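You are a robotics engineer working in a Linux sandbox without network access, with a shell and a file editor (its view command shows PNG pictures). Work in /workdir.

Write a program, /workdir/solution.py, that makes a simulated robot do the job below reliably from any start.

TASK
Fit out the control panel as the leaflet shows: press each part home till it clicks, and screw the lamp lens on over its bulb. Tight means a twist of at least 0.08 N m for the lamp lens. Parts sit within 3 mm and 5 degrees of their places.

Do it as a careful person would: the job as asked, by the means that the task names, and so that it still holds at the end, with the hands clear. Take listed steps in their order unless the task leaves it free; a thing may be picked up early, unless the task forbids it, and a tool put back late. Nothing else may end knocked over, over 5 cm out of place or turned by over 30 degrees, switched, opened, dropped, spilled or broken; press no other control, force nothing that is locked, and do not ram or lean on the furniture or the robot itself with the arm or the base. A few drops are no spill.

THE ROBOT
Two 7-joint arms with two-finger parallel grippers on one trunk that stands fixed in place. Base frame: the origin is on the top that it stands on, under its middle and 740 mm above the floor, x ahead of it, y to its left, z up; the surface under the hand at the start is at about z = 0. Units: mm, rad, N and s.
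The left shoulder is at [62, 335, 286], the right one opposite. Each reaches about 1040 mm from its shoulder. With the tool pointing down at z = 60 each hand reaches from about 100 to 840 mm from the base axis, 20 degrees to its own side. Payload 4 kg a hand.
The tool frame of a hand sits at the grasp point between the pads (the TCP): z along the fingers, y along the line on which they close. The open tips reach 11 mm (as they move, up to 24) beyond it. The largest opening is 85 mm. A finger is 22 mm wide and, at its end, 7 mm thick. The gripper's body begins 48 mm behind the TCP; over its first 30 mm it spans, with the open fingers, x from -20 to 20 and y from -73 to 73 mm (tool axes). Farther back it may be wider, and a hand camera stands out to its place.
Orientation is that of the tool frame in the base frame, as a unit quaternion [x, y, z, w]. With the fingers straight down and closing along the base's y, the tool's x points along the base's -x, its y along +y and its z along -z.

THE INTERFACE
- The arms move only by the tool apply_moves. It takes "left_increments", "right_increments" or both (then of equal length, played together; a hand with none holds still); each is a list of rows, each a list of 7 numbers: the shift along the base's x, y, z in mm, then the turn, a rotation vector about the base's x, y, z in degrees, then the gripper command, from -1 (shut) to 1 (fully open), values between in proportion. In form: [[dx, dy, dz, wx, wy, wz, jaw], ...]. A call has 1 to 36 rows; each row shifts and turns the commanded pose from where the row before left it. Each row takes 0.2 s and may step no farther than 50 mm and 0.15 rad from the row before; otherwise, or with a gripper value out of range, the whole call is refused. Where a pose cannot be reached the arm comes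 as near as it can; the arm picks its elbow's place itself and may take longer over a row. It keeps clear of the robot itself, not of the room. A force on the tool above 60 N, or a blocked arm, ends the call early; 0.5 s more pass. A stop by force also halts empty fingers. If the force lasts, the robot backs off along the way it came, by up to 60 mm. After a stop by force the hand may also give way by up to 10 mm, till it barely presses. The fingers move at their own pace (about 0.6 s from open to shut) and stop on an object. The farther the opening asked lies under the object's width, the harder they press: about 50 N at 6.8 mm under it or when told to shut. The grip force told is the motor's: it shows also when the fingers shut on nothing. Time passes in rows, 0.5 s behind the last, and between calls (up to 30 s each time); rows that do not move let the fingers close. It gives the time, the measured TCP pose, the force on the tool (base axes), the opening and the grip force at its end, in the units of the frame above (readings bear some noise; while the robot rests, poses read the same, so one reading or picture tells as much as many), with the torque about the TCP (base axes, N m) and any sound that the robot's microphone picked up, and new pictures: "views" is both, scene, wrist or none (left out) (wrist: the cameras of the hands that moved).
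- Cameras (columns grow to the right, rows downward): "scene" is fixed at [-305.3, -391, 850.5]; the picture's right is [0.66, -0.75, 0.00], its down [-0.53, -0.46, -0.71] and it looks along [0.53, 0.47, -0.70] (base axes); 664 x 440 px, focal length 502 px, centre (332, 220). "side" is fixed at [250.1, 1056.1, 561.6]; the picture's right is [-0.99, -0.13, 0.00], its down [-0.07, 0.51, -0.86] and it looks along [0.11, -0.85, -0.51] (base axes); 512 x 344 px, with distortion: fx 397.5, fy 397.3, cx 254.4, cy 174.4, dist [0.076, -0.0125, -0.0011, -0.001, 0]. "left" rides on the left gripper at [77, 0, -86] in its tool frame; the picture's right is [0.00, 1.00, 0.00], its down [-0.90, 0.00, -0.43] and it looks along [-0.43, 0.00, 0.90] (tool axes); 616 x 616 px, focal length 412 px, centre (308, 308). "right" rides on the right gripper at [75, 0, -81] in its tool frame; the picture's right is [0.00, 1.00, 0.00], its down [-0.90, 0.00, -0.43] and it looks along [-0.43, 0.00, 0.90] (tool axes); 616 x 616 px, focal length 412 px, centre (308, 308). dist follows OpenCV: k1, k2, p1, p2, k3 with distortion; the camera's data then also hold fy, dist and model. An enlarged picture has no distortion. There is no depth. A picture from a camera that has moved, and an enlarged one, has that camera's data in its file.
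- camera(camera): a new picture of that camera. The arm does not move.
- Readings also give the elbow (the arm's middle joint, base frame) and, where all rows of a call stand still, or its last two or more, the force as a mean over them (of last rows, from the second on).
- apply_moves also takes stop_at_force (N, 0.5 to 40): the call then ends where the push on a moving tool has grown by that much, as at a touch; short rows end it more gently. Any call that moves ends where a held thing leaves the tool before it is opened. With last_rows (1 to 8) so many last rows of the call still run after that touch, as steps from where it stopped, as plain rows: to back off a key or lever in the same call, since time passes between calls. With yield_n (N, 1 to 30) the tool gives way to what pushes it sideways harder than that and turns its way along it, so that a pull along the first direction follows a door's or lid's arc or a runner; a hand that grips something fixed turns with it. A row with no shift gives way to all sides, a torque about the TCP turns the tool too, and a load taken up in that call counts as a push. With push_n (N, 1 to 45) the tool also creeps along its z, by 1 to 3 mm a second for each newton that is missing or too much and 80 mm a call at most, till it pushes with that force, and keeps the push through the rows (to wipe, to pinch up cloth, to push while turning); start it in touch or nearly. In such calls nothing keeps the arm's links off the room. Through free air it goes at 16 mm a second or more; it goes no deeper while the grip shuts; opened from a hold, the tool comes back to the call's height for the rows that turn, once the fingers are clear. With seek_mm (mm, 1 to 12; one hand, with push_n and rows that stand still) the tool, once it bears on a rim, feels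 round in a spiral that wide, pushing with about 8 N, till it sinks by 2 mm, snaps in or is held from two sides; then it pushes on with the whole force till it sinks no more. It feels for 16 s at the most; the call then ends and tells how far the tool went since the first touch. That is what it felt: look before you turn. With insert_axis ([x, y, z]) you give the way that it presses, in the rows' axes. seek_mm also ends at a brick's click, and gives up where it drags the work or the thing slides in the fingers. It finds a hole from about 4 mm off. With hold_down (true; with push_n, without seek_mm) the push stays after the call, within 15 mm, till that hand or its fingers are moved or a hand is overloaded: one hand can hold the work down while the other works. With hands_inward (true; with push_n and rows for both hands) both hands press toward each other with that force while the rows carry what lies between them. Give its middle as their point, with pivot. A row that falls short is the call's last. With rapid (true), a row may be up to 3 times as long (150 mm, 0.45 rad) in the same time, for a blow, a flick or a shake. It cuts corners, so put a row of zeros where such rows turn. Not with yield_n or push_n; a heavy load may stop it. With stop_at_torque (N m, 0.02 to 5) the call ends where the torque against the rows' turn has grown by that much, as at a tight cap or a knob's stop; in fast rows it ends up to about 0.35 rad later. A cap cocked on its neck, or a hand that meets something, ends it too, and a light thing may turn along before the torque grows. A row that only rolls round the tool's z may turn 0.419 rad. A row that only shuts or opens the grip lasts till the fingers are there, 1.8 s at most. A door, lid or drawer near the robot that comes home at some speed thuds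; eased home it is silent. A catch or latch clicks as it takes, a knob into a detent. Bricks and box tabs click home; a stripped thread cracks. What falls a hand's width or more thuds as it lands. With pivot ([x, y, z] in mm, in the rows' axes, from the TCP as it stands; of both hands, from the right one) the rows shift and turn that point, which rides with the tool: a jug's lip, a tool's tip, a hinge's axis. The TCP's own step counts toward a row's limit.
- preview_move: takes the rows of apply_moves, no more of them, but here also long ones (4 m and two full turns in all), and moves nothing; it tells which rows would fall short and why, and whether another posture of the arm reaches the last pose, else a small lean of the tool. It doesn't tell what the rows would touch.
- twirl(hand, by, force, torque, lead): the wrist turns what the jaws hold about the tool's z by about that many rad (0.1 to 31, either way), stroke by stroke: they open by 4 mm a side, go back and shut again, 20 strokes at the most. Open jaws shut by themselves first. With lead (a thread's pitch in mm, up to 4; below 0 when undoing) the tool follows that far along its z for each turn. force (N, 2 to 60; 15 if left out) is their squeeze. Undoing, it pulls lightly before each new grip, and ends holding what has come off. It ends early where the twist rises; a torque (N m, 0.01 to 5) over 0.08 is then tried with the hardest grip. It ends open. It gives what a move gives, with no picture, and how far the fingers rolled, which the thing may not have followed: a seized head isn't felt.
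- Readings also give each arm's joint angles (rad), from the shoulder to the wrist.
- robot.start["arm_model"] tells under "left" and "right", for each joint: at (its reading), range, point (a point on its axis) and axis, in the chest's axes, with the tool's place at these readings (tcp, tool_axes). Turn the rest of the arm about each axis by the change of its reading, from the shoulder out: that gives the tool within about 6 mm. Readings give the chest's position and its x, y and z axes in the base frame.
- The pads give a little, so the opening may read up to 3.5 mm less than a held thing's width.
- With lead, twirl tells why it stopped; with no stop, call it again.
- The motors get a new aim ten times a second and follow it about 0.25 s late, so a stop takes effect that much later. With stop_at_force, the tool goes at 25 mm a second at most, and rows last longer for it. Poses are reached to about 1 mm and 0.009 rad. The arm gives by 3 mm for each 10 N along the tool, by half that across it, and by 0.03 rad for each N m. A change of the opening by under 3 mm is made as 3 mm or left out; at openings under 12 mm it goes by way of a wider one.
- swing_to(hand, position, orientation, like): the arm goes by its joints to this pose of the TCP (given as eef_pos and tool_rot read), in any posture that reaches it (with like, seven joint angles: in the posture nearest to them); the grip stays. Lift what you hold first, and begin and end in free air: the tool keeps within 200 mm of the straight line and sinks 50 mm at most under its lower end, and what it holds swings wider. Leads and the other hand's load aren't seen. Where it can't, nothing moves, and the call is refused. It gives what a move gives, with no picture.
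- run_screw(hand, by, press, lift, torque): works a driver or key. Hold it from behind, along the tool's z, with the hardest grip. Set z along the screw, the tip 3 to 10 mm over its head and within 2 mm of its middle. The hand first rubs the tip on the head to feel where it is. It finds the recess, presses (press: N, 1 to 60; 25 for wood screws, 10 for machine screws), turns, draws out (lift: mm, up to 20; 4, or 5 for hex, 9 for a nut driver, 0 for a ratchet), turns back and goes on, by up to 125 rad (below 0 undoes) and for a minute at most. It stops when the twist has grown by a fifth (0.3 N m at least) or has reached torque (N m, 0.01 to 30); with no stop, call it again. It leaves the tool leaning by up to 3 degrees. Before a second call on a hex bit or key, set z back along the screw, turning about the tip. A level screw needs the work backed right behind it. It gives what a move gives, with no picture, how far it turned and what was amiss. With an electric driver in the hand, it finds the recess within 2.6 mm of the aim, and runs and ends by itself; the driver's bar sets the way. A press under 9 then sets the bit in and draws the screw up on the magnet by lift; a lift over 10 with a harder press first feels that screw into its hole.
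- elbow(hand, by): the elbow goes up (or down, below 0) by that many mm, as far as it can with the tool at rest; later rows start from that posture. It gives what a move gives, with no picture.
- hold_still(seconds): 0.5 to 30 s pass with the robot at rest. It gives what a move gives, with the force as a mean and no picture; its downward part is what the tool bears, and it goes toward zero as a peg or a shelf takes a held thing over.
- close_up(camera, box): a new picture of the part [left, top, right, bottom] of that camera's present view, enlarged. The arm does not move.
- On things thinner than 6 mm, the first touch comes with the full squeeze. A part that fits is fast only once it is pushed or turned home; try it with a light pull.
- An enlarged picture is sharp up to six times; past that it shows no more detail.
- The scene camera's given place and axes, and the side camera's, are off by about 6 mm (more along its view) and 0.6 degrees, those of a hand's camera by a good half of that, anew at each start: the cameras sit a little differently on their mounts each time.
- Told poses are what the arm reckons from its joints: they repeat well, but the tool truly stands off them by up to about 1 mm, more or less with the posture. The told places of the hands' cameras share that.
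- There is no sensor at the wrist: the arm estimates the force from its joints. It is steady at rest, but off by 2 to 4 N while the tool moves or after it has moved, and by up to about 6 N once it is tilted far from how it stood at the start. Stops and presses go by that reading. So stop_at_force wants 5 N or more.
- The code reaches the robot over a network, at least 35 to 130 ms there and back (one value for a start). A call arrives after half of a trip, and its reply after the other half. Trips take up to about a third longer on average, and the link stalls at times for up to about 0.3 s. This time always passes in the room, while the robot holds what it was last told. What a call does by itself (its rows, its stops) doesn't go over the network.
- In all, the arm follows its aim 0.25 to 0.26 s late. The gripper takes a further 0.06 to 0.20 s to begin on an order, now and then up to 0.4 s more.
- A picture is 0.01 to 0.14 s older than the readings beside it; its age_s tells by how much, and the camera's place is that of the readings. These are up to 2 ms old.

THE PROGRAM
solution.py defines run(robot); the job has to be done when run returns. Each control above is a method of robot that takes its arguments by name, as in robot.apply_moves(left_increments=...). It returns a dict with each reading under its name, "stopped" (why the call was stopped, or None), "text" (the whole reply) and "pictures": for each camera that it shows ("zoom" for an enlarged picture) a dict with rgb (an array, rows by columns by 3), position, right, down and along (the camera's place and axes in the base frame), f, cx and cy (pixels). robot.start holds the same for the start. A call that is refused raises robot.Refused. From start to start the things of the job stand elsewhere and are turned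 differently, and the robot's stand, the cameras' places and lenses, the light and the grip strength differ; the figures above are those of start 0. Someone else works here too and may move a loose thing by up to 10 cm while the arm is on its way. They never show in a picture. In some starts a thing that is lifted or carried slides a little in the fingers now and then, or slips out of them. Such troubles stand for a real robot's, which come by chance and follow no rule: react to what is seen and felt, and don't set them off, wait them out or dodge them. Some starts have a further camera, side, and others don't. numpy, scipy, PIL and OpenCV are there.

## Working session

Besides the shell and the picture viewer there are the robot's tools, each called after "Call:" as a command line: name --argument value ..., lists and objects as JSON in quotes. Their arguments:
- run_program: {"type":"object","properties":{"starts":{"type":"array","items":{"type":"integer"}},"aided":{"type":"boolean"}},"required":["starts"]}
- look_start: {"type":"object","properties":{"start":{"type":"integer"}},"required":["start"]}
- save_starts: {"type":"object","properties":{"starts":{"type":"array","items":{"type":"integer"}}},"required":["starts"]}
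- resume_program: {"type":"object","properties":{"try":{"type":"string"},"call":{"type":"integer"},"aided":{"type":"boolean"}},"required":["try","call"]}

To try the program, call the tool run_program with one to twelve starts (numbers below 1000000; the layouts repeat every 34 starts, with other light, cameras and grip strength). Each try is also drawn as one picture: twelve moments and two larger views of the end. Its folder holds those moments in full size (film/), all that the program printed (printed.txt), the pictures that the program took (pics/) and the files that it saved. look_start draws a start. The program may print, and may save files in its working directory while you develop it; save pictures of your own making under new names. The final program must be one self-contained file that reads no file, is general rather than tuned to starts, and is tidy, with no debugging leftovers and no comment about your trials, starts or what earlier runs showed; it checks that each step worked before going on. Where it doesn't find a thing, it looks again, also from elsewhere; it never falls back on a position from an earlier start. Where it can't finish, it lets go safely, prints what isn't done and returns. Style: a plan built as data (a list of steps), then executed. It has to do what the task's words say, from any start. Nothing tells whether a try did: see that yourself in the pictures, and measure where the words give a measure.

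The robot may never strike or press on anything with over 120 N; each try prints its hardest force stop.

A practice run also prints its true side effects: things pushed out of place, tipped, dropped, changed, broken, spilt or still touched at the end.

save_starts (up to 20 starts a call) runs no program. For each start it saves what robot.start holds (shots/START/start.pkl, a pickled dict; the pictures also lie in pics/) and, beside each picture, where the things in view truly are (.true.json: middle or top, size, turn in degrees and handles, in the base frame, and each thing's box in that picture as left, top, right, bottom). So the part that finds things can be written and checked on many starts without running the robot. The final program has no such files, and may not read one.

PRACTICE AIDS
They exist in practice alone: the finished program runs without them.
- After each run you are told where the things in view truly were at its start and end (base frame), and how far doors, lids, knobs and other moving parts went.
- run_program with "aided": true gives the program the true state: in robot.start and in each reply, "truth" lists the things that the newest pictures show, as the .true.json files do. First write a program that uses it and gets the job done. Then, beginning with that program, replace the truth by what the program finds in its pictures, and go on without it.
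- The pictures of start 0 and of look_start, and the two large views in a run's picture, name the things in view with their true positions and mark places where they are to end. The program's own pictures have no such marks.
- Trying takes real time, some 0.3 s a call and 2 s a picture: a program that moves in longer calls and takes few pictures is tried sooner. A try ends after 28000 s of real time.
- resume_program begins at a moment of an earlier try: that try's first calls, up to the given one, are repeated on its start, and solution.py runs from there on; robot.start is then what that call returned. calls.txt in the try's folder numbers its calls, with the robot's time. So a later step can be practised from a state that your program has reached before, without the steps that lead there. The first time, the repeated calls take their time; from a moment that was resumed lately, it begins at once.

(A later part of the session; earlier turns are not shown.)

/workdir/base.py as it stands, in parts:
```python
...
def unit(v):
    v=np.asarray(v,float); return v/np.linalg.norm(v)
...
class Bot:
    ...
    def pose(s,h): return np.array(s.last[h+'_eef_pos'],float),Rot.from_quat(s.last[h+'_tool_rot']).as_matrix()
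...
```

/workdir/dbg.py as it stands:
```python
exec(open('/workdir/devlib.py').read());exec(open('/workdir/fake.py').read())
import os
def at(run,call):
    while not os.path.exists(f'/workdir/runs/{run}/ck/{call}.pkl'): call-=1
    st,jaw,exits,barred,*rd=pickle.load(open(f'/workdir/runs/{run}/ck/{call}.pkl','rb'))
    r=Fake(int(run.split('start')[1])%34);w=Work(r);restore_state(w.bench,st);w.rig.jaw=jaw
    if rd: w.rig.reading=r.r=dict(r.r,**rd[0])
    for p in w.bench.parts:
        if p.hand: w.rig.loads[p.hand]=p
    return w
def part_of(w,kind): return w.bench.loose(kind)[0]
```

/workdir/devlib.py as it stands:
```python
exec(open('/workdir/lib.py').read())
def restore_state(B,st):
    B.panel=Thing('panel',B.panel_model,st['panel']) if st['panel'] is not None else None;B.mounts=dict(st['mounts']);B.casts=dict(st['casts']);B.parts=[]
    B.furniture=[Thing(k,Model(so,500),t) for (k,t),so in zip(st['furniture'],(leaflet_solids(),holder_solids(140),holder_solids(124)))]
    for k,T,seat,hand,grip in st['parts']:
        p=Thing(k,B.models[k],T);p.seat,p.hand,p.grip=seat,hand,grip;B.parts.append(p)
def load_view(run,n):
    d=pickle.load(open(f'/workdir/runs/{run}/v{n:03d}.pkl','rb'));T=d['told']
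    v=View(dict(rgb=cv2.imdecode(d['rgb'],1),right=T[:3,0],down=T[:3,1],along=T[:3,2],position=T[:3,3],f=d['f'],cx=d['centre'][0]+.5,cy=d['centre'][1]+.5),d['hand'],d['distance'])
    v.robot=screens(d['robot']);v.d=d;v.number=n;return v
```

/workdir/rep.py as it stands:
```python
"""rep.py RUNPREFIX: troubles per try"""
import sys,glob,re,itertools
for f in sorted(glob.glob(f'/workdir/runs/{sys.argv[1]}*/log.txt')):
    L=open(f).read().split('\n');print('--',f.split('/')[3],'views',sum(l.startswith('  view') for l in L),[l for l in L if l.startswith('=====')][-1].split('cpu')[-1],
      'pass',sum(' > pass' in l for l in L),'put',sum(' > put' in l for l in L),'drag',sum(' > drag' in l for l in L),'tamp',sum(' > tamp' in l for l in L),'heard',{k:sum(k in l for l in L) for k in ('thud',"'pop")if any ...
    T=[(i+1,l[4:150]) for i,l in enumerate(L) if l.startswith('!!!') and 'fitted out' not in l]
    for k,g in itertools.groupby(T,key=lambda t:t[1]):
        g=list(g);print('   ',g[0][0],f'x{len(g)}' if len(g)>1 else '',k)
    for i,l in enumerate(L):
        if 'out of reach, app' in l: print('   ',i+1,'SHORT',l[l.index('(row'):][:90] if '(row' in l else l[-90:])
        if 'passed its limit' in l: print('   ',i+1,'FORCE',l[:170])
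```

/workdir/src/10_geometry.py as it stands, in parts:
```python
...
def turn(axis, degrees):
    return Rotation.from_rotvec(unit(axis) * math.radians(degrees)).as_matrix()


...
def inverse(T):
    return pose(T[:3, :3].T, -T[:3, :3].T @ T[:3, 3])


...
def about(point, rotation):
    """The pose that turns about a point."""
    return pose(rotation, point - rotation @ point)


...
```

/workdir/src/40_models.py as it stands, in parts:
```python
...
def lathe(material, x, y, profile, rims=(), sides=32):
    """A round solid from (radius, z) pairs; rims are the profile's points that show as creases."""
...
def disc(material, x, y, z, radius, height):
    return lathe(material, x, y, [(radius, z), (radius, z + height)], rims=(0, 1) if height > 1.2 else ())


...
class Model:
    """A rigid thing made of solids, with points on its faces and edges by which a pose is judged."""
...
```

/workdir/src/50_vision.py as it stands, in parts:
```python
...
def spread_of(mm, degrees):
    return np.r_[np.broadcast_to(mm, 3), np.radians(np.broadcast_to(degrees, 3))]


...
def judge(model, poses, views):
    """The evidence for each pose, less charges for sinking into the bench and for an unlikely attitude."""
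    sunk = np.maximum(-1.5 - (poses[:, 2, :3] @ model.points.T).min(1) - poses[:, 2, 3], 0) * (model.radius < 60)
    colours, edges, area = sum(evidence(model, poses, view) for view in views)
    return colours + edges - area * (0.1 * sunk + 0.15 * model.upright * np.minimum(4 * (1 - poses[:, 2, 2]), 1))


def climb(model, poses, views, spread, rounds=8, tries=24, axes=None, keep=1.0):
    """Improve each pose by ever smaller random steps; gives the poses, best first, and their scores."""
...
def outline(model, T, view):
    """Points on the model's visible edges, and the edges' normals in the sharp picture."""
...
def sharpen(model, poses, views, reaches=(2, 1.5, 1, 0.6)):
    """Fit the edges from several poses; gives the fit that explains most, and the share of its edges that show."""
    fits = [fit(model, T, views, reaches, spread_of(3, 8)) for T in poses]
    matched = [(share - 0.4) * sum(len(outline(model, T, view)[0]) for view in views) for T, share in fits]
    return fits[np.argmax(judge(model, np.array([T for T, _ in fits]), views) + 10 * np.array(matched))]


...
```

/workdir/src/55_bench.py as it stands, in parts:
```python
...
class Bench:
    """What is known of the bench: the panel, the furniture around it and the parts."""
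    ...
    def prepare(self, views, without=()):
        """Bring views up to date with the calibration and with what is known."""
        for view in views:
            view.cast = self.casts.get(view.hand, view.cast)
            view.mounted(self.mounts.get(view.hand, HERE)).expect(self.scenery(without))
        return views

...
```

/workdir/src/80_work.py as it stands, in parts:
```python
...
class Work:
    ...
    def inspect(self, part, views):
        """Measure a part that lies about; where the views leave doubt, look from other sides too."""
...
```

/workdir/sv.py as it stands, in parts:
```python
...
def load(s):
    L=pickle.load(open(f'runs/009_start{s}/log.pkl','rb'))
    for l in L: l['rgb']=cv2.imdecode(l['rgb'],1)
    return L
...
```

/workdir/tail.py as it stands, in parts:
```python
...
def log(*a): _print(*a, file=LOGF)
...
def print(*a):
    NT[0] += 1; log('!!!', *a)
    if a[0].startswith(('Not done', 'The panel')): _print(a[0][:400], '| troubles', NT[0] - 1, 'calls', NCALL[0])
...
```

Call:
run_program --starts '[137,109,110,111,112,113,114,115]' --aided true

```text
start 137: the program ran to its end; ended at 1268 s after 640 calls; force stops 0; side effects: none; picture: runs/026_start137/film.png
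truly, at the start (base frame, mm): porcelain fuse middle [253.0, 339.0, 12.0], turned 40.0 degrees; porcelain fuse middle [107.0, -102.0, 12.0], turned -28.0 degrees; porcelain fuse middle [21.0, 128.0, 12.0], turned 167.0 degrees; link plug middle [133.0, 142.0, 7.0], turned 90.0 degrees; link plug middle [491.0, 201.0, 7.0], turned -111.0 degrees; blue relay middle [408.0, -521.0, 11.0], turned 70.0 degrees; blue relay middle [170.0, -157.0, 11.0], turned 84.0 degrees; blue relay middle [152.0, -492.0, 11.0], turned -12.0 degrees; brake timer middle [421.0, -358.0, 22.0], turned 73.0 degrees; pilot bulb middle [322.0, -255.0, 15.0], turned 117.0 degrees; lamp lens middle [424.0, 167.0, 15.0], turned 41.0 degrees; green button head middle [456.0, -446.0, 8.0], turned 64.0 degrees; black button head middle [298.0, -315.0, 8.0], turned 143.0 degrees; red button head middle [285.0, -579.0, 12.0], turned -40.0 degrees; leaflet middle [574.0, -179.0, 133.0], turned -90.0 degrees; relay holder middle [330.0, -430.0, 9.0], turned -90.0 degrees
truly, at the end (base frame, mm): porcelain fuse middle [388.0, 5.0, 35.0], turned 90.0 degrees; porcelain fuse middle [388.0, -47.0, 35.0], turned 90.0 degrees; link plug middle [388.0, -238.0, 30.0], turned 90.0 degrees; link plug middle [388.0, -168.0, 30.0], turned 90.0 degrees; blue relay middle [310.0, -107.0, 40.0], turned 90.0 degrees; blue relay middle [310.0, -51.0, 40.0], turned -90.0 degrees; brake timer middle [310.0, -204.0, 47.0], turned -90.0 degrees; lamp lens middle [244.0, 2.0, 46.0], turned 123.0 degrees; green button head middle [244.0, -78.0, 38.0], turned 154.0 degrees; black button head middle [244.0, -158.0, 38.0], turned 144.0 degrees; red button head middle [244.0, -238.0, 42.0], turned -101.0 degrees; relay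 holder middle [330.0, -430.0, 9.0], turned -90.0 degrees
The panel is fitted out. | troubles 1 calls 637

start 109: the program ran to its end; ended at 1396 s after 703 calls; force stops 0; side effects: none; picture: runs/026_start109/film.png
truly, at the start (base frame, mm): porcelain fuse middle [327.0, 326.0, 12.0], turned 147.0 degrees; porcelain fuse middle [243.0, 85.0, 12.0], turned -99.0 degrees; porcelain fuse middle [157.0, 208.0, 12.0], turned 169.0 degrees; link plug middle [385.0, 98.0, 7.0], turned 144.0 degrees; link plug middle [121.0, 63.0, 7.0], turned -73.0 degrees; blue relay middle [148.0, -160.0, 11.0], turned -162.0 degrees; blue relay middle [290.0, -301.0, 11.0], turned 172.0 degrees; blue relay middle [146.0, -360.0, 11.0], turned -127.0 degrees; brake timer middle [38.0, -517.0, 22.0], turned -62.0 degrees; pilot bulb middle [362.0, -216.0, 11.0], turned 41.0 degrees; lamp lens middle [458.0, 127.0, 15.0], turned 36.0 degrees; green button head middle [165.0, -431.0, 8.0], turned -59.0 degrees; black button head middle [285.0, -600.0, 8.0], turned 48.0 degrees; red button head middle [131.0, -261.0, 12.0], turned -146.0 degrees; leaflet middle [609.0, -140.0, 133.0], turned -88.0 degrees; relay holder middle [330.0, -430.0, 9.0], turned -90.0 degrees
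truly, at the end (base frame, mm): porcelain fuse middle [388.0, 5.0, 35.0], turned -90.0 degrees; porcelain fuse middle [388.0, -47.0, 35.0], turned 90.0 degrees; porcelain fuse middle [388.0, -99.0, 35.0], turned -90.0 degrees; link plug middle [388.0, -168.0, 30.0], turned 90.0 degrees; link plug middle [388.0, -238.0, 30.0], turned -90.0 degrees; blue relay middle [310.0, -107.0, 40.0], turned 90.0 degrees; blue relay middle [310.0, -51.0, 40.0], turned 90.0 degrees; blue relay middle [310.0, 5.0, 40.0], turned -90.0 degrees; brake timer middle [310.0, -204.0, 47.0], turned -90.0 degrees; pilot bulb middle [244.0, 2.0, 42.0], turned 161.0 degrees; lamp lens middle [244.0, 2.0, 46.0], turned -169.0 degrees; green button head middle [244.0, -78.0, 38.0], turned -89.0 degrees; black button head middle [244.0, -158.0, 38.0], turned 146.0 degrees; red button head middle [244.0, -238.0, 42.0], turned -146.0 degrees; relay holder middle [330.0, -430.0, 9.0], turned -90.0 degrees; leaflet middle [579.0, 820.0, 133.0], turned -90.0 degrees
The panel is fitted out. | troubles 1 calls 698

start 110: the program ran to its end; ended at 1207 s after 599 calls; force stops 0; side effects: none; picture: runs/026_start110/film.png
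truly, at the start (base frame, mm): porcelain fuse middle [393.0, 370.0, 17.0], turned 120.0 degrees; porcelain fuse middle [125.0, 453.0, 12.0], turned 18.0 degrees; porcelain fuse middle [232.0, 474.0, 12.0], turned -2.0 degrees; link plug middle [180.0, 378.0, 7.0], turned 151.0 degrees; link plug middle [262.0, 376.0, 7.0], turned 119.0 degrees; blue relay middle [488.0, 127.0, 11.0], turned -17.0 degrees; blue relay middle [224.0, -65.0, 11.0], turned -63.0 degrees; blue relay middle [466.0, -74.0, 11.0], turned 139.0 degrees; brake timer middle [63.0, -151.0, 22.0], turned -154.0 degrees; pilot bulb middle [175.0, 1.0, 7.0], turned -171.0 degrees; lamp lens middle [293.0, 634.0, 15.0], turned -83.0 degrees; green button head middle [114.0, -249.0, 8.0], turned -54.0 degrees; black button head middle [132.0, -69.0, 8.0], turned 174.0 degrees; red button head middle [549.0, -163.0, 12.0], turned 31.0 degrees; leaflet middle [614.0, 128.0, 133.0], turned -89.0 degrees; fuse holder middle [324.0, 493.0, 9.0], turned -89.0 degrees
truly, at the end (base frame, mm): porcelain fuse middle [388.0, 253.0, 35.0], turned 90.0 degrees; porcelain fuse middle [388.0, 201.0, 35.0], turned 90.0 degrees; porcelain fuse middle [388.0, 305.0, 35.0], turned -90.0 degrees; link plug middle [388.0, 62.0, 30.0], turned 90.0 degrees; link plug middle [388.0, 132.0, 30.0], turned -90.0 degrees; blue relay middle [310.0, 305.0, 40.0], turned 90.0 degrees; blue relay middle [310.0, 249.0, 40.0], turned -90.0 degrees; blue relay middle [310.0, 193.0, 40.0], turned -90.0 degrees; brake timer middle [310.0, 96.0, 47.0], turned -90.0 degrees; lamp lens middle [244.0, 302.0, 46.0], turned 92.0 degrees; green button head middle [244.0, 222.0, 38.0], turned -82.0 degrees; black button head middle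 [244.0, 142.0, 38.0], turned -127.0 degrees; red button head middle [244.0, 62.0, 42.0], turned 91.0 degrees; fuse holder middle [324.0, 493.0, 9.0], turned -89.0 degrees; leaflet middle [569.0, -750.0, 133.0], turned -90.0 degrees; cork gasket middle [315.0, -840.0, 16.0], turned -90.0 degrees
The panel is fitted out. | troubles 1 calls 594

start 111: the program ran to its end; ended at 1546 s after 763 calls; force stops 0; side effects: none; picture: runs/026_start111/film.png
truly, at the start (base frame, mm): porcelain fuse middle [148.0, 269.0, 12.0], turned -130.0 degrees; porcelain fuse middle [331.0, 279.0, 12.0], turned -92.0 degrees; porcelain fuse middle [457.0, 199.0, 14.0], turned -22.0 degrees; link plug middle [160.0, 155.0, 7.0], turned 166.0 degrees; link plug middle [429.0, 445.0, 7.0], turned 75.0 degrees; blue relay middle [150.0, 7.0, 11.0], turned -96.0 degrees; blue relay middle [129.0, -66.0, 11.0], turned 81.0 degrees; blue relay middle [181.0, -59.0, 11.0], turned 76.0 degrees; brake timer middle [154.0, -295.0, 22.0], turned -104.0 degrees; pilot bulb middle [106.0, -168.0, 7.0], turned 74.0 degrees; lamp lens middle [52.0, 429.0, 15.0], turned 96.0 degrees; green button head middle [215.0, -177.0, 8.0], turned 85.0 degrees; black button head middle [440.0, -184.0, 8.0], turned -142.0 degrees; red button head middle [571.0, -256.0, 12.0], turned -65.0 degrees; leaflet middle [604.0, 141.0, 133.0], turned -87.0 degrees; relay holder middle [330.0, -230.0, 9.0], turned -90.0 degrees
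truly, at the end (base frame, mm): porcelain fuse middle [388.0, 205.0, 35.0], turned -90.0 degrees; porcelain fuse middle [388.0, 153.0, 35.0], turned 90.0 degrees; porcelain fuse middle [388.0, 101.0, 35.0], turned 90.0 degrees; link plug middle [388.0, 32.0, 30.0], turned 90.0 degrees; link plug middle [388.0, -38.0, 30.0], turned 90.0 degrees; blue relay middle [310.0, 149.0, 40.0], turned -90.0 degrees; blue relay middle [310.0, 205.0, 40.0], turned -90.0 degrees; blue relay middle [310.0, 93.0, 40.0], turned -90.0 degrees; brake timer middle [310.0, -4.0, 47.0], turned -90.0 degrees; pilot bulb middle [244.0, 202.0, 42.0], turned -91.0 degrees; lamp lens middle [244.0, 202.0, 46.0], turned 168.0 degrees; green button head middle [244.0, 122.0, 38.0], turned 117.0 degrees; black button head middle [244.0, 42.0, 38.0], turned -81.0 degrees; red button head middle [244.0, -38.0, 42.0], turned -34.0 degrees; fuse holder middle [285.0, 390.0, 9.0], turned -90.0 degrees
The panel is fitted out. | troubles 8 calls 755

start 112: the program ran to its end; ended at 1207 s after 590 calls; force stops 0; side effects: none; picture: runs/026_start112/film.png
truly, at the start (base frame, mm): porcelain fuse middle [310.0, 280.0, 12.0], turned -102.0 degrees; porcelain fuse middle [302.0, 536.0, 12.0], turned 170.0 degrees; porcelain fuse middle [390.0, 476.0, 12.0], turned -5.0 degrees; link plug middle [444.0, 248.0, 7.0], turned 155.0 degrees; link plug middle [457.0, 324.0, 7.0], turned 91.0 degrees; blue relay middle [406.0, -233.0, 32.0], turned 7.0 degrees; blue relay middle [461.0, -325.0, 11.0], turned 80.0 degrees; blue relay middle [252.0, -368.0, 11.0], turned -118.0 degrees; brake timer middle [53.0, -148.0, 22.0], turned -10.0 degrees; pilot bulb middle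 [265.0, -143.0, 7.0], turned 89.0 degrees; lamp lens middle [172.0, 293.0, 15.0], turned 17.0 degrees; green button head middle [118.0, 129.0, 8.0], turned 82.0 degrees; black button head middle [344.0, -122.0, 8.0], turned -78.0 degrees; red button head middle [178.0, -235.0, 12.0], turned 126.0 degrees; leaflet middle [573.0, -38.0, 133.0], turned -91.0 degrees; relay holder middle [379.0, -267.0, 9.0], turned -90.0 degrees
truly, at the end (base frame, mm): porcelain fuse middle [388.0, 101.0, 35.0], turned -90.0 degrees; porcelain fuse middle [388.0, 205.0, 35.0], turned 90.0 degrees; porcelain fuse middle [388.0, 153.0, 35.0], turned 90.0 degrees; link plug middle [388.0, -38.0, 30.0], turned 90.0 degrees; link plug middle [388.0, 32.0, 30.0], turned 90.0 degrees; blue relay middle [311.0, 93.0, 41.0], turned 90.0 degrees; blue relay middle [310.0, 149.0, 40.0], turned -90.0 degrees; blue relay middle [310.0, 205.0, 40.0], turned 90.0 degrees; brake timer middle [310.0, -4.0, 47.0], turned -90.0 degrees; pilot bulb middle [244.0, 202.0, 42.0], turned -179.0 degrees; lamp lens middle [244.0, 202.0, 46.0], turned -76.0 degrees; green button head middle [244.0, 122.0, 38.0], turned 52.0 degrees; black button head middle [244.0, 42.0, 38.0], turned -49.0 degrees; red button head middle [244.0, -38.0, 42.0], turned 126.0 degrees; fuse holder middle [285.0, 390.0, 9.0], turned -90.0 degrees; relay holder middle [379.0, -267.0, 9.0], turned -90.0 degrees
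The panel is fitted out. | troubles 0 calls 588

start 113: the program ran to its end; ended at 1376 s after 677 calls; force stops 0; side effects: none; picture: runs/026_start113/film.png
truly, at the start (base frame, mm): porcelain fuse middle [301.0, 342.0, 27.0], turned 99.0 degrees; porcelain fuse middle [251.0, 479.0, 12.0], turned 75.0 degrees; porcelain fuse middle [124.0, 81.0, 12.0], turned -107.0 degrees; link plug middle [341.0, 270.0, 7.0], turned -103.0 degrees; link plug middle [367.0, 364.0, 7.0], turned -62.0 degrees; blue relay middle [133.0, -52.0, 11.0], turned -100.0 degrees; blue relay middle [281.0, -108.0, 28.0], turned 0.0 degrees; blue relay middle [393.0, -293.0, 11.0], turned 33.0 degrees; brake timer middle [151.0, -213.0, 22.0], turned -14.0 degrees; pilot bulb middle [270.0, -458.0, 7.0], turned 162.0 degrees; lamp lens middle [49.0, 206.0, 15.0], turned -147.0 degrees; green button head middle [68.0, -247.0, 8.0], turned 15.0 degrees; black button head middle [399.0, -166.0, 8.0], turned -51.0 degrees; red button head middle [40.0, -150.0, 12.0], turned 84.0 degrees; leaflet middle [543.0, -6.0, 133.0], turned -94.0 degrees; relay holder middle [280.0, -280.0, 9.0], turned -90.0 degrees
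truly, at the end (base frame, mm): porcelain fuse middle [338.0, 103.0, 35.0], turned 90.0 degrees; porcelain fuse middle [338.0, 155.0, 35.0], turned 90.0 degrees; porcelain fuse middle [338.0, 51.0, 35.0], turned 90.0 degrees; link plug middle [338.0, -88.0, 30.0], turned -90.0 degrees; link plug middle [338.0, -18.0, 30.0], turned 90.0 degrees; blue relay middle [260.0, 155.0, 40.0], turned -90.0 degrees; blue relay middle [260.0, 43.0, 40.0], turned -90.0 degrees; blue relay middle [259.0, 99.0, 41.0], turned -90.0 degrees; brake timer middle [260.0, -54.0, 47.0], turned -90.0 degrees; pilot bulb middle [194.0, 152.0, 42.0], turned 100.0 degrees; lamp lens middle [194.0, 152.0, 46.0], turned 168.0 degrees; green button head middle [194.0, 72.0, 38.0], turned -75.0 degrees; black button head middle [194.0, -8.0, 38.0], turned 10.0 degrees; red button head middle [194.0, -88.0, 42.0], turned 115.0 degrees; fuse holder middle [237.0, 339.0, 9.0], turned -90.0 degrees; relay holder middle [280.0, -280.0, 9.0], turned -90.0 degrees
The panel is fitted out. | troubles 2 calls 675

start 114: the program ran to its end; ended at 1383 s after 695 calls; force stops 0; side effects: none; picture: runs/026_start114/film.png
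truly, at the start (base frame, mm): porcelain fuse middle [373.0, 405.0, 12.0], turned 143.0 degrees; porcelain fuse middle [383.0, 173.0, 14.0], turned 103.0 degrees; porcelain fuse middle [162.0, 44.0, 12.0], turned -131.0 degrees; link plug middle [180.0, 219.0, 7.0], turned -96.0 degrees; link plug middle [484.0, 259.0, 7.0], turned -130.0 degrees; blue relay middle [320.0, -53.0, 19.0], turned -46.0 degrees; blue relay middle [388.0, -464.0, 11.0], turned 171.0 degrees; blue relay middle [287.0, -470.0, 11.0], turned -132.0 degrees; brake timer middle [434.0, -69.0, 37.0], turned -29.0 degrees; pilot bulb middle [49.0, -249.0, 7.0], turned 129.0 degrees; lamp lens middle [143.0, 294.0, 15.0], turned -60.0 degrees; green button head middle [119.0, -167.0, 8.0], turned 118.0 degrees; black button head middle [116.0, -231.0, 8.0], turned 75.0 degrees; red button head middle [362.0, -210.0, 12.0], turned 13.0 degrees; leaflet middle [621.0, -6.0, 133.0], turned -91.0 degrees; relay holder middle [330.0, -330.0, 9.0], turned -90.0 degrees
truly, at the end (base frame, mm): porcelain fuse middle [388.0, 1.0, 35.0], turned 90.0 degrees; porcelain fuse middle [388.0, 105.0, 35.0], turned 90.0 degrees; porcelain fuse middle [388.0, 53.0, 35.0], turned 90.0 degrees; link plug middle [388.0, -68.0, 30.0], turned 90.0 degrees; link plug middle [388.0, -138.0, 30.0], turned -90.0 degrees; blue relay middle [310.0, -7.0, 40.0], turned -90.0 degrees; blue relay middle [310.0, 49.0, 40.0], turned -90.0 degrees; blue relay middle [310.0, 105.0, 40.0], turned -90.0 degrees; brake timer middle [310.0, -104.0, 47.0], turned -90.0 degrees; pilot bulb middle [244.0, 102.0, 42.0], turned 146.0 degrees; lamp lens middle [244.0, 102.0, 46.0], turned -108.0 degrees; green button head middle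 [244.0, 22.0, 38.0], turned -18.0 degrees; black button head middle [244.0, -58.0, 38.0], turned 75.0 degrees; red button head middle [244.0, -138.0, 42.0], turned 73.0 degrees; relay holder middle [330.0, -330.0, 9.0], turned -90.0 degrees; fuse holder middle [285.0, 290.0, 9.0], turned -90.0 degrees
The panel is fitted out. | troubles 4 calls 691

start 115: the program ran to its end; ended at 1262 s after 629 calls; force stops 0; side effects: none; picture: runs/026_start115/film.png
truly, at the start (base frame, mm): porcelain fuse middle [90.0, 134.0, 12.0], turned -129.0 degrees; porcelain fuse middle [205.0, 491.0, 12.0], turned 168.0 degrees; porcelain fuse middle [338.0, 497.0, 12.0], turned 72.0 degrees; link plug middle [425.0, 202.0, 19.0], turned 165.0 degrees; link plug middle [278.0, 208.0, 7.0], turned 163.0 degrees; blue relay middle [239.0, -175.0, 11.0], turned 6.0 degrees; blue relay middle [343.0, 1.0, 32.0], turned -90.0 degrees; blue relay middle [413.0, -228.0, 11.0], turned -111.0 degrees; brake timer middle [120.0, 3.0, 22.0], turned 147.0 degrees; pilot bulb middle [182.0, -152.0, 7.0], turned 34.0 degrees; lamp lens middle [168.0, 154.0, 15.0], turned 169.0 degrees; green button head middle [155.0, -63.0, 8.0], turned -178.0 degrees; black button head middle [268.0, -415.0, 8.0], turned 124.0 degrees; red button head middle [43.0, -90.0, 12.0], turned 149.0 degrees; leaflet middle [558.0, 9.0, 133.0], turned -90.0 degrees; relay holder middle [330.0, -280.0, 9.0], turned -90.0 degrees
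truly, at the end (base frame, mm): porcelain fuse middle [388.0, 155.0, 35.0], turned 90.0 degrees; porcelain fuse middle [388.0, 103.0, 35.0], turned -90.0 degrees; porcelain fuse middle [388.0, 51.0, 35.0], turned 90.0 degrees; link plug middle [388.0, -88.0, 31.0], turned 90.0 degrees; link plug middle [388.0, -18.0, 31.0], turned 90.0 degrees; blue relay middle [310.0, 43.0, 40.0], turned -90.0 degrees; blue relay middle [310.0, 155.0, 40.0], turned -90.0 degrees; blue relay middle [310.0, 99.0, 40.0], turned 90.0 degrees; brake timer middle [310.0, -54.0, 47.0], turned -90.0 degrees; pilot bulb middle [244.0, 152.0, 42.0], turned -120.0 degrees; lamp lens middle [244.0, 152.0, 46.0], turned 172.0 degrees; green button head middle [244.0, 72.0, 38.0], turned -148.0 degrees; black button head middle [244.0, -8.0, 38.0], turned -176.0 degrees; red button head middle [244.0, -88.0, 42.0], turned 150.0 degrees; fuse holder middle [285.0, 340.0, 9.0], turned -90.0 degrees; relay holder middle [330.0, -280.0, 9.0], turned -90.0 degrees
The panel is fitted out. | troubles 2 calls 627
```

```bash
cd /workdir; python3 rep.py 026 | cut -c1-200
```

```text
-- 026_start109 views 96  196 call 696 pass 11 put 1 drag 0 tamp 0 heard {}
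    277  press in fuse 2 of 3: the fuse isn't where it was
-- 026_start110 views 71  160 call 592 pass 12 put 1 drag 0 tamp 0 heard {}
    577  press in the green button: the left hand finds no way to [ 107. -225.   96.]
-- 026_start111 views 91  212 call 753 pass 14 put 2 drag 0 tamp 0 heard {'thud': 1}
    318  press in the timer: the timer has left the right hand
    426  press in relay 2 of 3: the left hand met something on its way to the relay
    493  press in relay 3 of 3: the relay has left the left hand
    515  press in relay 3 of 3: the left hand closed to 0 mm, not on the relay as planned
    659 x3 screw on the lens: the lens won't go over the bulb
    715  screw on the lens: the right hand finds no way to [ 260. -306.  196.]
-- 026_start112 views 69  152 call 586 pass 11 put 2 drag 0 tamp 0 heard {}
-- 026_start113 views 78  195 call 673 pass 11 put 5 drag 0 tamp 0 heard {}
    213  press in fuse 2 of 3: the right hand met something on its way to the fuse
    701  press in the red button: the left hand closed to 0 mm, not on the red button as planned
-- 026_start114 views 84  191 call 689 pass 13 put 4 drag 0 tamp 0 heard {}
    179  press in fuse 1 of 3: the fuse isn't where it was
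    236  press in fuse 2 of 3: the left hand met something on its way to the fuse
    289  press in fuse 3 of 3: the left hand met something on its way to the fuse
    654  press in the green button: the green button has left the left hand
-- 026_start115 views 77  170 call 625 pass 10 put 3 drag 0 tamp 0 heard {'thud': 1}
    135  press in link plug 2 of 2: the link plug has left the left hand
    186  press in link plug 2 of 2: the link plug won't go into its seat
-- 026_start137 views 85  187 call 635 pass 10 put 1 drag 1 tamp 0 heard {}
    91  press in link plug 1 of 2: the right hand met something on its way to the bulb
```

```bash
cd /workdir && sed -n 622,745p runs/026_start111/log.txt | grep -v "^  view\|swing\|n1 jaw" | cut -c1-190
```

```text
  [574 1075s] apply right d[ 0.7  1.  57.5] n2 jaw24  -> [244.4 202.7 133.5] F[-0.  1. -1.] w24.5/0  
===== screw on the lens cpu 158 call 574
 > pick_up lens [ 52. 427.  13.] None
  inspect lens v[74] trust 1.08 share 0.95 moved [ 1.7 -5.3  1. ] turned 179.2 TRUTH off [ 1.2 -6.8 -0.5] tilt 90/90 
  [582 1096s] apply left d[  4.2 -36.3 -62.9] n15 jaw45 {'stop_at_force': 9} -> [ 52.  438.3  29.1] F[2. 1. 2.] w44.9/0  
  grasp lens left w29 merit 0.74 fits False slant 30 None
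  [584 1099s] apply left d[-0.9  7.5 13. ] n3 jaw0 {'stop_at_force': 25} -> [ 51.1 446.3  42.5] F[1. 1. 2.] w28.9/58  
  [585 1100s] apply left d[-3.2 28.3 49.8] n2 jaw0  -> [ 47.6 474.6  92.1] F[2. 2. 2.] w28.9/58  
 > pass_over lens [ 49. 459.  77.] left
  [586 1105s] apply left d[ 282.4 -174.6   57.9] n9 jaw0  -> [330.1 301.5 149.2] F[0. 1. 1.] w28.9/58  
  [588 1108s] apply right d[86.  17.7 46.2] n8 jaw59  -> [329.6 220.8 180.1] F[-1.  1. -2.] w59.2/0  
  inspect_held lens v[75, 76] trust 0.91 share 0.80 moved [ 0.2  1.4 -0.2] turned 0.2 TRUTH off [ 0.3 -4.6  3.5] tilt 59/120 
  [595 1115s] apply right d[ -0.8  38.4 -22.1] n9 jaw38 {'stop_at_force': 9} -> [330.  273.7 148.5] F[-1.  1.  0.] w38.4/0  
  grasp lens right w29 merit 0.88 fits True slant 60 None
  [598 1119s] apply left d[ 0.  13.1  7.4] n3 jaw38 {'stop_at_force': 25} -> [330.4 313.7 157.1] F[1. 2. 1.] w37.7/0  
  [599 1120s] apply left d[ 0.  48.2 27.4] n2 jaw38  -> [330.2 362.5 184.7] F[3. 1. 1.] w37.7/0  
  [600 1122s] apply right d[-86.8 -71.9  -7.8] n8 jaw0  -> [243.4 201.9 141. ] F[ 0.  0. -0.] w28.9/59  
  [601 1124s] apply right d[ -0.5   0.1 -47.5] n2 jaw0  -> [243.2 201.8  93.4] F[-0.  1.  0.] w28.9/59  
  inspect_held lens v[77] trust 0.81 share 0.79 moved [ 0.8  0.3 -0.7] turned 0.5 TRUTH off [0.5 1.1 5.7] tilt 0/180 
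  aim lens shift [ 0.8  0.8 -0.5] tool [242.9 202.5  54.7] slant 0
  [605 1127s] apply right d[ -0.1  -0.1 -35.5] n18 jaw0 {'stop_at_force': 10} -> [242.9 202.9  87.2] F[-1.  1.  1.] w28.9/59 stopped in row 4 (right hand): TOUCH; the commanded pose now l 
!!! screw on the lens: the lens won't go over the bulb
  [607 1131s] apply right d[ 0.  0. 15.] n3 jaw0 {'stop_at_force': 25} -> [242.9 202.5 102.4] F[-1.  1. -2.] w28.9/58  
  [610 1134s] apply right d[ -0.2  -0.4 -48.1] n2 jaw0  -> [241.7 201.9  95.1] F[-0.  1. -0.] w28.9/59  
  inspect_held lens v[78] trust 0.80 share 0.78 moved [ 0.2  0.3 -0.3] turned 0.2 TRUTH off [0.8 1.2 4.6] tilt 0/180 
  aim lens shift [ 0.7  0.8 -0.5] tool [242.6 202.2  54.9] slant 0
  [614 1138s] apply right d[  0.2   0.  -34.9] n18 jaw0 {'stop_at_force': 10} -> [242.3 202.3  86.8] F[-1.  0.  2.] w28.9/59 stopped in row 4 (right hand): TOUCH; the commanded pose now l 
  [615 1155s] apply right d[0. 0. 0.] n8 jaw0 {'push_n': 15, 'seek_mm': 3} -> [241.3 206.3  87.1] F[-4. -1.  7.] w28.9/58  [('the right tool went since the first touch', [-1.0, 3.6, 0.0])]
!!! screw on the lens: the lens won't go over the bulb
  [617 1159s] apply right d[ 0.  0. 15.] n3 jaw0 {'stop_at_force': 25} -> [243.3 203.9  97.7] F[-0.  1. -3.] w28.9/58  
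  [618 1160s] apply right d[-1.5  2.3 44.5] n2 jaw0  -> [241.7 206.6 142.1] F[-1.  1. -0.] w28.9/59  
  [620 1162s] apply right d[  0.    0.  -48.1] n2 jaw0  -> [242.5 201.4  94.6] F[-0.  1. -1.] w28.9/58  
  inspect_held lens v[79] trust 0.84 share 0.81 moved [ 0.  -0.  -0.3] turned 0.1 TRUTH off [1.1 1.  4.2] tilt 0/180 
  aim lens shift [ 0.6  0.9 -0.5] tool [242.5 202.4  55.2] slant 0
  [624 1166s] apply right d[  0.6  -0.2 -34.9] n18 jaw0 {'stop_at_force': 10} -> [242.1 202.5  87.1] F[-1.  0.  0.] w28.9/58 stopped in row 4 (right hand): TOUCH; the commanded pose now l 
  [625 1183s] apply right d[0. 0. 0.] n8 jaw0 {'push_n': 15, 'seek_mm': 3} -> [241.6 206.3  87. ] F[-3.  0.  7.] w28.9/58  [('the right tool went since the first touch', [-0.4, 3.4, 0.0])]
!!! screw on the lens: the lens won't go over the bulb
  [627 1186s] apply right d[ 0.  0. 15.] n3 jaw0 {'stop_at_force': 25} -> [244.  204.1  97.8] F[-1.  2. -1.] w28.9/58  
  [628 1188s] apply right d[-2.3  2.3 44.7] n2 jaw0  -> [240.6 207.2 142.3] F[-0.  3. -2.] w28.9/59  
 > put_down lens [242. 208. 132.] right
  [629 1191s] apply right d[-101.7 -167.4  -44.9] n6 jaw0  -> [139.9  39.3  97.6] F[-1.  2. -0.] w28.9/58  
  [630 1194s] apply right d[ -1.1   1.  -60.2] n13 jaw0 {'stop_at_force': 8} -> [138.7  41.   36.7] F[-1.  2.  0.] w28.6/58  
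  [631 1196s] apply right d[  0.1  -0.7 -10.8] n6 jaw0 {'stop_at_force': 6} -> [137.6  41.   31.4] F[-0.  0. -0.] w28.6/58 stopped in row 6 (right hand): TOUCH; the commanded pose now l 
  [633 1198s] apply right d[ 0.  -0.1 15. ] n3 jaw39 {'stop_at_force': 25} -> [138.2  40.6  46.1] F[-1.  1. -1.] w38.8/0  
  [634 1199s] apply right d[-0.6 -0.2 51.3] n2 jaw39  -> [137.1  40.4  97.8] F[-0.  0. -0.] w38.8/0  
 > pick_up lens [139.  40.  21.] None
  inspect lens v[80] trust 1.00 share 0.96 moved [-0.6  0.4 -5.2] turned 179.5 TRUTH off [-0.   2.2 -0.4] tilt 180/180 
  [640 1218s] apply right d[ 190.4 -600.6  239.6] n19 jaw58  -> [ 329.8 -559.6  339.2] F[-0.  1. -1.] w58.1/0  
  inspect lens v[80, 81] trust 1.01 share 0.97 moved [ 0.3 -0.7 -1. ] turned 0.0 TRUTH off [ 0.1  1.8 -0.4] tilt 180/180 
  [647 1238s] apply left d[ -0.2  -0.  -70.5] n15 jaw45 {'stop_at_force': 9} -> [139.5  37.3  29.3] F[2. 0. 1.] w44.5/0  
  grasp lens left w29 merit 0.91 fits False slant 0 None
  [649 1240s] apply left d[ 0.  -0.1 15. ] n3 jaw0 {'stop_at_force': 25} -> [139.1  37.2  45. ] F[ 1.  1. -0.] w28.6/59  
  [650 1241s] apply left d[ 0.4 -0.3 55.5] n2 jaw0  -> [140.   37.2 100.5] F[1. 1. 0.] w28.6/58  
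 > pass_over lens [139.  41.  89.] left
!!! screw on the lens: the right hand finds no way to [ 260. -306.  196.]
 > pass_over lens [ 260. -237.  196.] left
  [656 1260s] apply left d[  0.2 -74.6   0.2] n2 jaw0  -> [ 259.9 -299.9  200.8] F[1. 1. 0.] w28.6/59  
  inspect_held lens v[82, 83] trust 0.82 share 0.88 moved [ 0.1 -0.2  1. ] turned 0.2 TRUTH off [-0.8  0.5 -0.1] tilt 90/90 
  [664 1276s] apply right d[ 0.6 45.7 -0.3] n10 jaw38 {'stop_at_force': 9} -> [ 260.4 -319.8  197.6] F[ 0. -0.  0.] w38.1/0  
  grasp lens right w29 merit 0.88 fits True slant 89 None
  [667 1280s] apply left d[ 0.1 15.   0. ] n3 jaw38 {'stop_at_force': 25} -> [ 260.4 -284.6  200.5] F[2. 2. 0.] w38.1/0  
  [668 1280s] apply left d[ 0.4 55.3  0.3] n2 jaw38  -> [ 260.9 -229.6  200.8] F[4. 2. 0.] w38.1/0  
  [675 1301s] apply right d[  0.1  -0.1 -47.6] n2 jaw0  -> [243.7 202.   93.3] F[-0.  2. -0.] w27.9/58  
  inspect_held lens v[84] trust 1.10 share 0.91 moved [-0.7 -0.4 -0.5] turned 0.3 TRUTH off [-0.9  0.5 -2.4] tilt 0/0 
  aim lens shift [ 0.5  0.  -0.5] tool [244.4 202.4  54.1] slant 0
  [679 1307s] apply right d[  0.6   0.4 -33.3] n17 jaw0 {'stop_at_force': 10} -> [244.2 202.5  57.4] F[ 0. -0.  1.] w27.9/58 stopped in row 17 (right hand): TOUCH; the commanded pose now  
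  [680 1366s] twirl right  {'by': 12, 'force': 15, 'torque': 0.14, 'lead': 1.5} -> [244.6 202.9  55.7] F[-1.  0.  0.] w42.2/0  [('fingers rolled', 12.008), ('strokes', 6)]
  [681 1407s] twirl right  {'by': 12, 'force': 15, 'torque': 0.14, 'lead': 1.5} -> [244.4 202.6  54.7] F[-0.  0. -1.] w42.2/0 the twist at the wrist rose to the torque asked for [('fingers r
  [683 1409s] apply right d[ 0.  0. 15.] n3 jaw41 {'stop_at_force': 25} -> [244.5 202.7  69.9] F[-2.  1. -2.] w42.2/0  
```

```bash
cd /workdir && cat ov.py; python3 - <<'E'
import cv2,numpy as np
ims=[]
for n in (74,75,76,77):
    im=cv2.imread(f'/workdir/runs/026_start111/o{n:03d}.jpg'); ims.append(cv2.resize(im[100:516,100:516] if n in(74,77) else im,(380,380),interpolation=cv2.INTER_AREA))
cv2.imwrite('/workdir/pics/a.png',np.hstack(ims))
E
grep -h "inspect lens" runs/02*/log.txt | grep -v "tilt 0/0" | sed 's/.*trust/trust/' | awk '{print}' | grep "turned 1[0-9][0-9]" | cut -c1-140
```

```text
import cv2,numpy as np,sys,os,pickle
run=sys.argv[1];ims=[]
for n in map(int,sys.argv[2:]):
    f=f'/workdir/runs/{run}/o{n:03d}.jpg'
    im=cv2.imread(f) if os.path.exists(f) else cv2.imdecode(pickle.load(open(f'/workdir/runs/{run}/v{n:03d}.pkl','rb'))['rgb'],1)[...,::-1]
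    im=cv2.resize(im,(400,400),interpolation=cv2.INTER_AREA);cv2.putText(im,str(n),(5,20),0,.6,(0,255,255),2);ims.append(im)
c=min(4,len(ims))
while len(ims)%c: ims.append(0*ims[0])
cv2.imwrite('/workdir/pics/a.png',np.vstack([np.hstack(ims[k:k+c]) for k in range(0,len(ims),c)]))
trust 1.36 share 0.97 moved [-7.5  6.7 -6.2] turned 128.9 TRUTH off [ 1.  -0.9 -0.2] tilt 89/90 
trust 1.08 share 0.95 moved [ 1.7 -5.3  1. ] turned 179.2 TRUTH off [ 1.2 -6.8 -0.5] tilt 90/90 
trust 1.00 share 0.96 moved [-0.6  0.4 -5.2] turned 179.5 TRUTH off [-0.   2.2 -0.4] tilt 180/180 
```

View /workdir/pics/a.png

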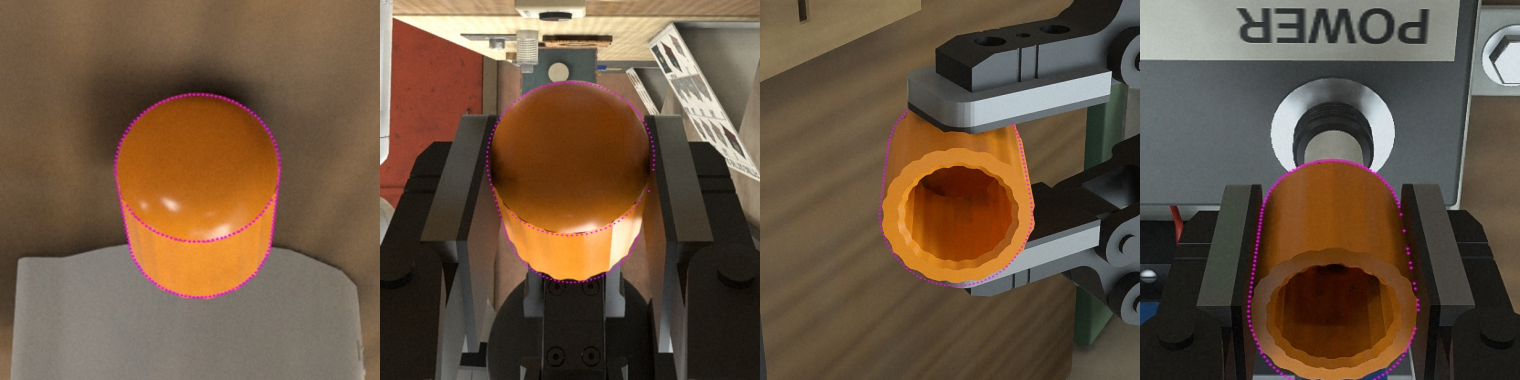

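```bash
cd /workdir && cat > t_lens.py <<'E'
exec(open('/workdir/dbg.py').read())
import glob,re,sys
B=Bench(); prof=[(14.5, 0), (14.5, 27.8), (13, 31.8), (7, 34.7), (1, 35.2)]
M={'old':B.models['lens'],'bore':Model([lathe("orange",0,0,prof,rims=(0,)),disc("orange",0,0,-.05,10.4,.05)],240),'both':Model([lathe("orange",0,0,prof,rims=(0,1)),disc("orange",0,0,-.05,10.4,.05)],240)}
def score(model,T,s,vs): return judge(model,T[None],vs)[0]+10*(s-.4)*sum(len(outline(model,T,v)[0]) for v in vs)
for d in sorted(glob.glob('runs/02[256]_*')):
    run=d[5:]
    for l in open(d+'/log.txt'):
        m=re.match(r'  inspect(_held)? lens v\[(.*?)\] trust (\S+) share (\S+) moved \[(.*?)\] turned (\S+) TRUTH off \[(.*?)\]',l)
        if not m or 'RAISED' in l: continue
        ns=eval('['+m[2]+']'); vs=[load_view(run,n) for n in ns]; call=vs[-1].d['call']+1
        if m[1] and len(ns)<2 and '111' not in run: continue
        while not os.path.exists(f'{d}/ck/{call}.pkl'): call+=1
        restore_state(B,pickle.load(open(f'{d}/ck/{call}.pkl','rb'))[0]); p=[p for p in B.parts if p.kind=='lens'][0]
        if m[1]:
            p.pose=vs[0].d['tools'][p.hand]@inverse(p.grip['pose'])
            for v in vs: v.open_light=False
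        B.prepare(vs,[p]); o=[]
        for name,model in M.items():
            r=[]
            for T in (p.pose,p.pose@about(model.middle,turn(Y,180))):
                ps,_=climb(model,[T]*4,vs,spread_of(4,6),7,20); T,s=sharpen(model,[T,*ps[:2]],vs); r.append((score(model,T,s,vs),s))
            o.append(f'{r[0][1]:.2f}/{r[1][1]:.2f} {r[0][0]-r[1][0]:5.0f}')
        print(run[4:],'H' if m[1] else ' ',[round(unit(v.eye-p.middle)@p.pose[:3,2],1) for v in vs],' | '.join(o))
E
python3 t_lens.py
```

```text
start18   [-0.2] 0.97/0.59  1078 | 0.88/0.67  1239 | 0.88/0.65  1324
start18   [-0.2, 0.9] 0.98/0.71  1315 | 0.92/0.62  1697 | 0.93/0.56  2078
start18   [-0.4] 0.97/0.67   948 | 0.82/0.66   909 | 0.79/0.54  1097
start18 H [-0.7, 0.9] 0.93/0.73   694 | 0.75/0.61   645 | 0.77/0.61   834
start25   [-0.5] 0.97/0.67   944 | 0.82/0.68  1028 | 0.83/0.58  1138
start25 H [-0.6, 0.9] 0.95/0.72   723 | 0.78/0.55  1012 | 0.79/0.48  1450
start27   [-0.5] 0.97/0.69   977 | 0.81/0.69   889 | 0.81/0.57  1011
start27 H [-0.6, 0.9] 0.80/0.70   475 | 0.67/0.54   571 | 0.64/0.50   556
start28   [0.6] 0.97/0.70   354 | 0.97/0.54   501 | 0.92/0.59   660
start28   [-0.2] 0.97/0.57   828 | 0.84/0.57  1235 | 0.82/0.49  1144
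start28 H [-0.5, 0.9] 0.84/0.71   576 | 0.73/0.58   790 | 0.74/0.59   743
start29   [-0.5] 0.96/0.67   889 | 0.83/0.65  1021 | 0.82/0.56  1089
start29 H [-0.6, 0.9] 0.95/0.71   857 | 0.77/0.58   962 | 0.77/0.52  1187
start30   [-0.5] 0.97/0.67   949 | 0.79/0.69   897 | 0.79/0.53  1034
start30 H [-0.6, 0.9] 0.93/0.78   565 | 0.77/0.62   770 | 0.77/0.57  1041
start31   [-0.5] 0.97/0.68   951 | 0.78/0.68   778 | 0.78/0.56  1020
start31 H [-0.6, 0.9] 0.96/0.83   553 | 0.79/0.62   812 | 0.80/0.57  1153
start32   [-0.5] 0.97/0.67   931 | 0.81/0.67   931 | 0.80/0.55  1034
start32 H [-0.7, 0.9] 0.88/0.77   364 | 0.74/0.60   647 | 0.74/0.58   857
start102   [-0.1] 0.97/0.62   818 | 0.96/0.55  1433 | 0.96/0.54  1316
start102 H [-0.3, 0.9] 0.91/0.72   757 | 0.90/0.57  1387 | 0.90/0.39  2041
start103   [-0.5] 0.97/0.64   927 | 0.81/0.70   929 | 0.81/0.55  1065
start103 H [-0.7, 0.9] 0.97/0.81   536 | 0.79/0.62   794 | 0.80/0.66   828
start104   [-0.5] 0.97/0.69   922 | 0.79/0.67   849 | 0.79/0.57   946
start104 H [-0.6, 0.9] 0.78/0.72   307 | 0.65/0.59   435 | 0.66/0.53   642
start105   [0.6] 0.96/0.76   230 | 0.96/0.58   479 | 0.93/0.58   689
start105   [-0.4] 0.97/0.67   975 | 0.81/0.68   879 | 0.81/0.62   876
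start105 H [-0.7, 0.9] 0.81/0.72   419 | 0.68/0.59   382 | 0.71/0.54   732
start106   [-0.8] 0.97/0.80   538 | 0.76/0.79   751 | 0.77/0.81   643
start106 H [-0.9, 0.9] 0.94/0.88    59 | 0.82/0.70   587 | 0.81/0.73   512
start107   [-0.5] 0.97/0.67   873 | 0.80/0.71   801 | 0.80/0.56  1062
start107 H [-0.7, 0.9] 0.92/0.79   437 | 0.77/0.65   636 | 0.78/0.61   906
start108   [-0.2] 0.97/0.63   842 | 0.84/0.56  1302 | 0.78/0.64   993
start108 H [-0.4, 0.9] 0.95/0.77   620 | 0.86/0.61  1030 | 0.87/0.65  1081
start33   [-0.0] 0.89/0.61   545 | 0.83/0.61   916 | 0.97/0.62   778
start33 H [-0.3, 0.9] 0.74/0.47   905 | 0.77/0.43  1178 | 0.81/0.49  1376
start109   [-0.5] 0.96/0.67   941 | 0.80/0.67   947 | 0.80/0.57  1016
start109 H [-0.7, 0.9] 0.92/0.80   424 | 0.76/0.60   560 | 0.78/0.58   889
start110   [-0.5] 0.97/0.71   889 | 0.82/0.70   908 | 0.82/0.67   961
start110 H [-0.7, 0.9] 0.86/0.72   495 | 0.67/0.61   289 | 0.69/0.56   564
start111   [-0.9] 0.93/0.97   119 | 0.69/0.97    73 | 0.69/0.96  -230
start111 H [-0.9, 0.9] 0.82/0.83   -64 | 0.67/0.71  -503 | 0.65/0.69  -203
start111 H [0.8] 0.76/0.84  -248 | 0.75/0.65  -309 | 0.79/0.64   -57
start111 H [0.8] 0.78/0.86  -303 | 0.74/0.65  -350 | 0.78/0.65   -61
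start111 H [0.8] 0.76/0.84  -341 | 0.76/0.67  -311 | 0.80/0.65   -40
start111   [-0.9] 0.96/0.83   184 | 0.83/0.91   660 | 0.83/0.90   366
start111   [-0.9, -0.9] 0.97/0.92   381 | 0.83/0.92  1263 | 0.83/0.90   838
start111 H [-0.8, 0.9] 0.85/0.66   686 | 0.74/0.52   988 | 0.74/0.60   955
start111 H [0.8] 0.90/0.84  -151 | 0.89/0.66   -86 | 0.91/0.64   210
start112   [0.7] 0.97/0.74   253 | 0.97/0.56   468 | 0.90/0.55   644
start112   [-0.4] 0.96/0.65   939 | 0.81/0.67   895 | 0.81/0.54  1077
start112 H [-0.7, 0.9] 0.90/0.71   534 | 0.74/0.50  1112 | 0.73/0.57   908
start113   [-0.2] 0.97/0.63   834 | 0.88/0.60  1260 | 0.87/0.63  1221
start113   [-0.2] 0.97/0.64   738 | 0.86/0.61  1205 | 0.88/0.64  1152
start113 H [-0.4, 0.9] 0.81/0.73   427 | 0.76/0.58   748 | 0.77/0.51  1031
start114   [0.6] 0.97/0.77   256 | 0.96/0.56   449 | 0.91/0.58   585
start114   [-0.5] 0.97/0.65  1021 | 0.80/0.66  1120 | 0.81/0.53  1133
start114 H [-0.7, 0.9] 0.81/0.62   550 | 0.69/0.49   854 | 0.70/0.49  1024
start115   [-0.5] 0.96/0.67   882 | 0.82/0.65   958 | 0.82/0.56   979
start115 H [-0.6, 0.9] 0.92/0.50  1199 | 0.77/0.44  1387 | 0.78/0.59  1082
start137   [-0.5] 0.97/0.66   887 | 0.81/0.66   971 | 0.79/0.56   978
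start137 H [-0.6, 0.9] 0.80/0.79   195 | 0.66/0.59   393 | 0.72/0.51  1167
```

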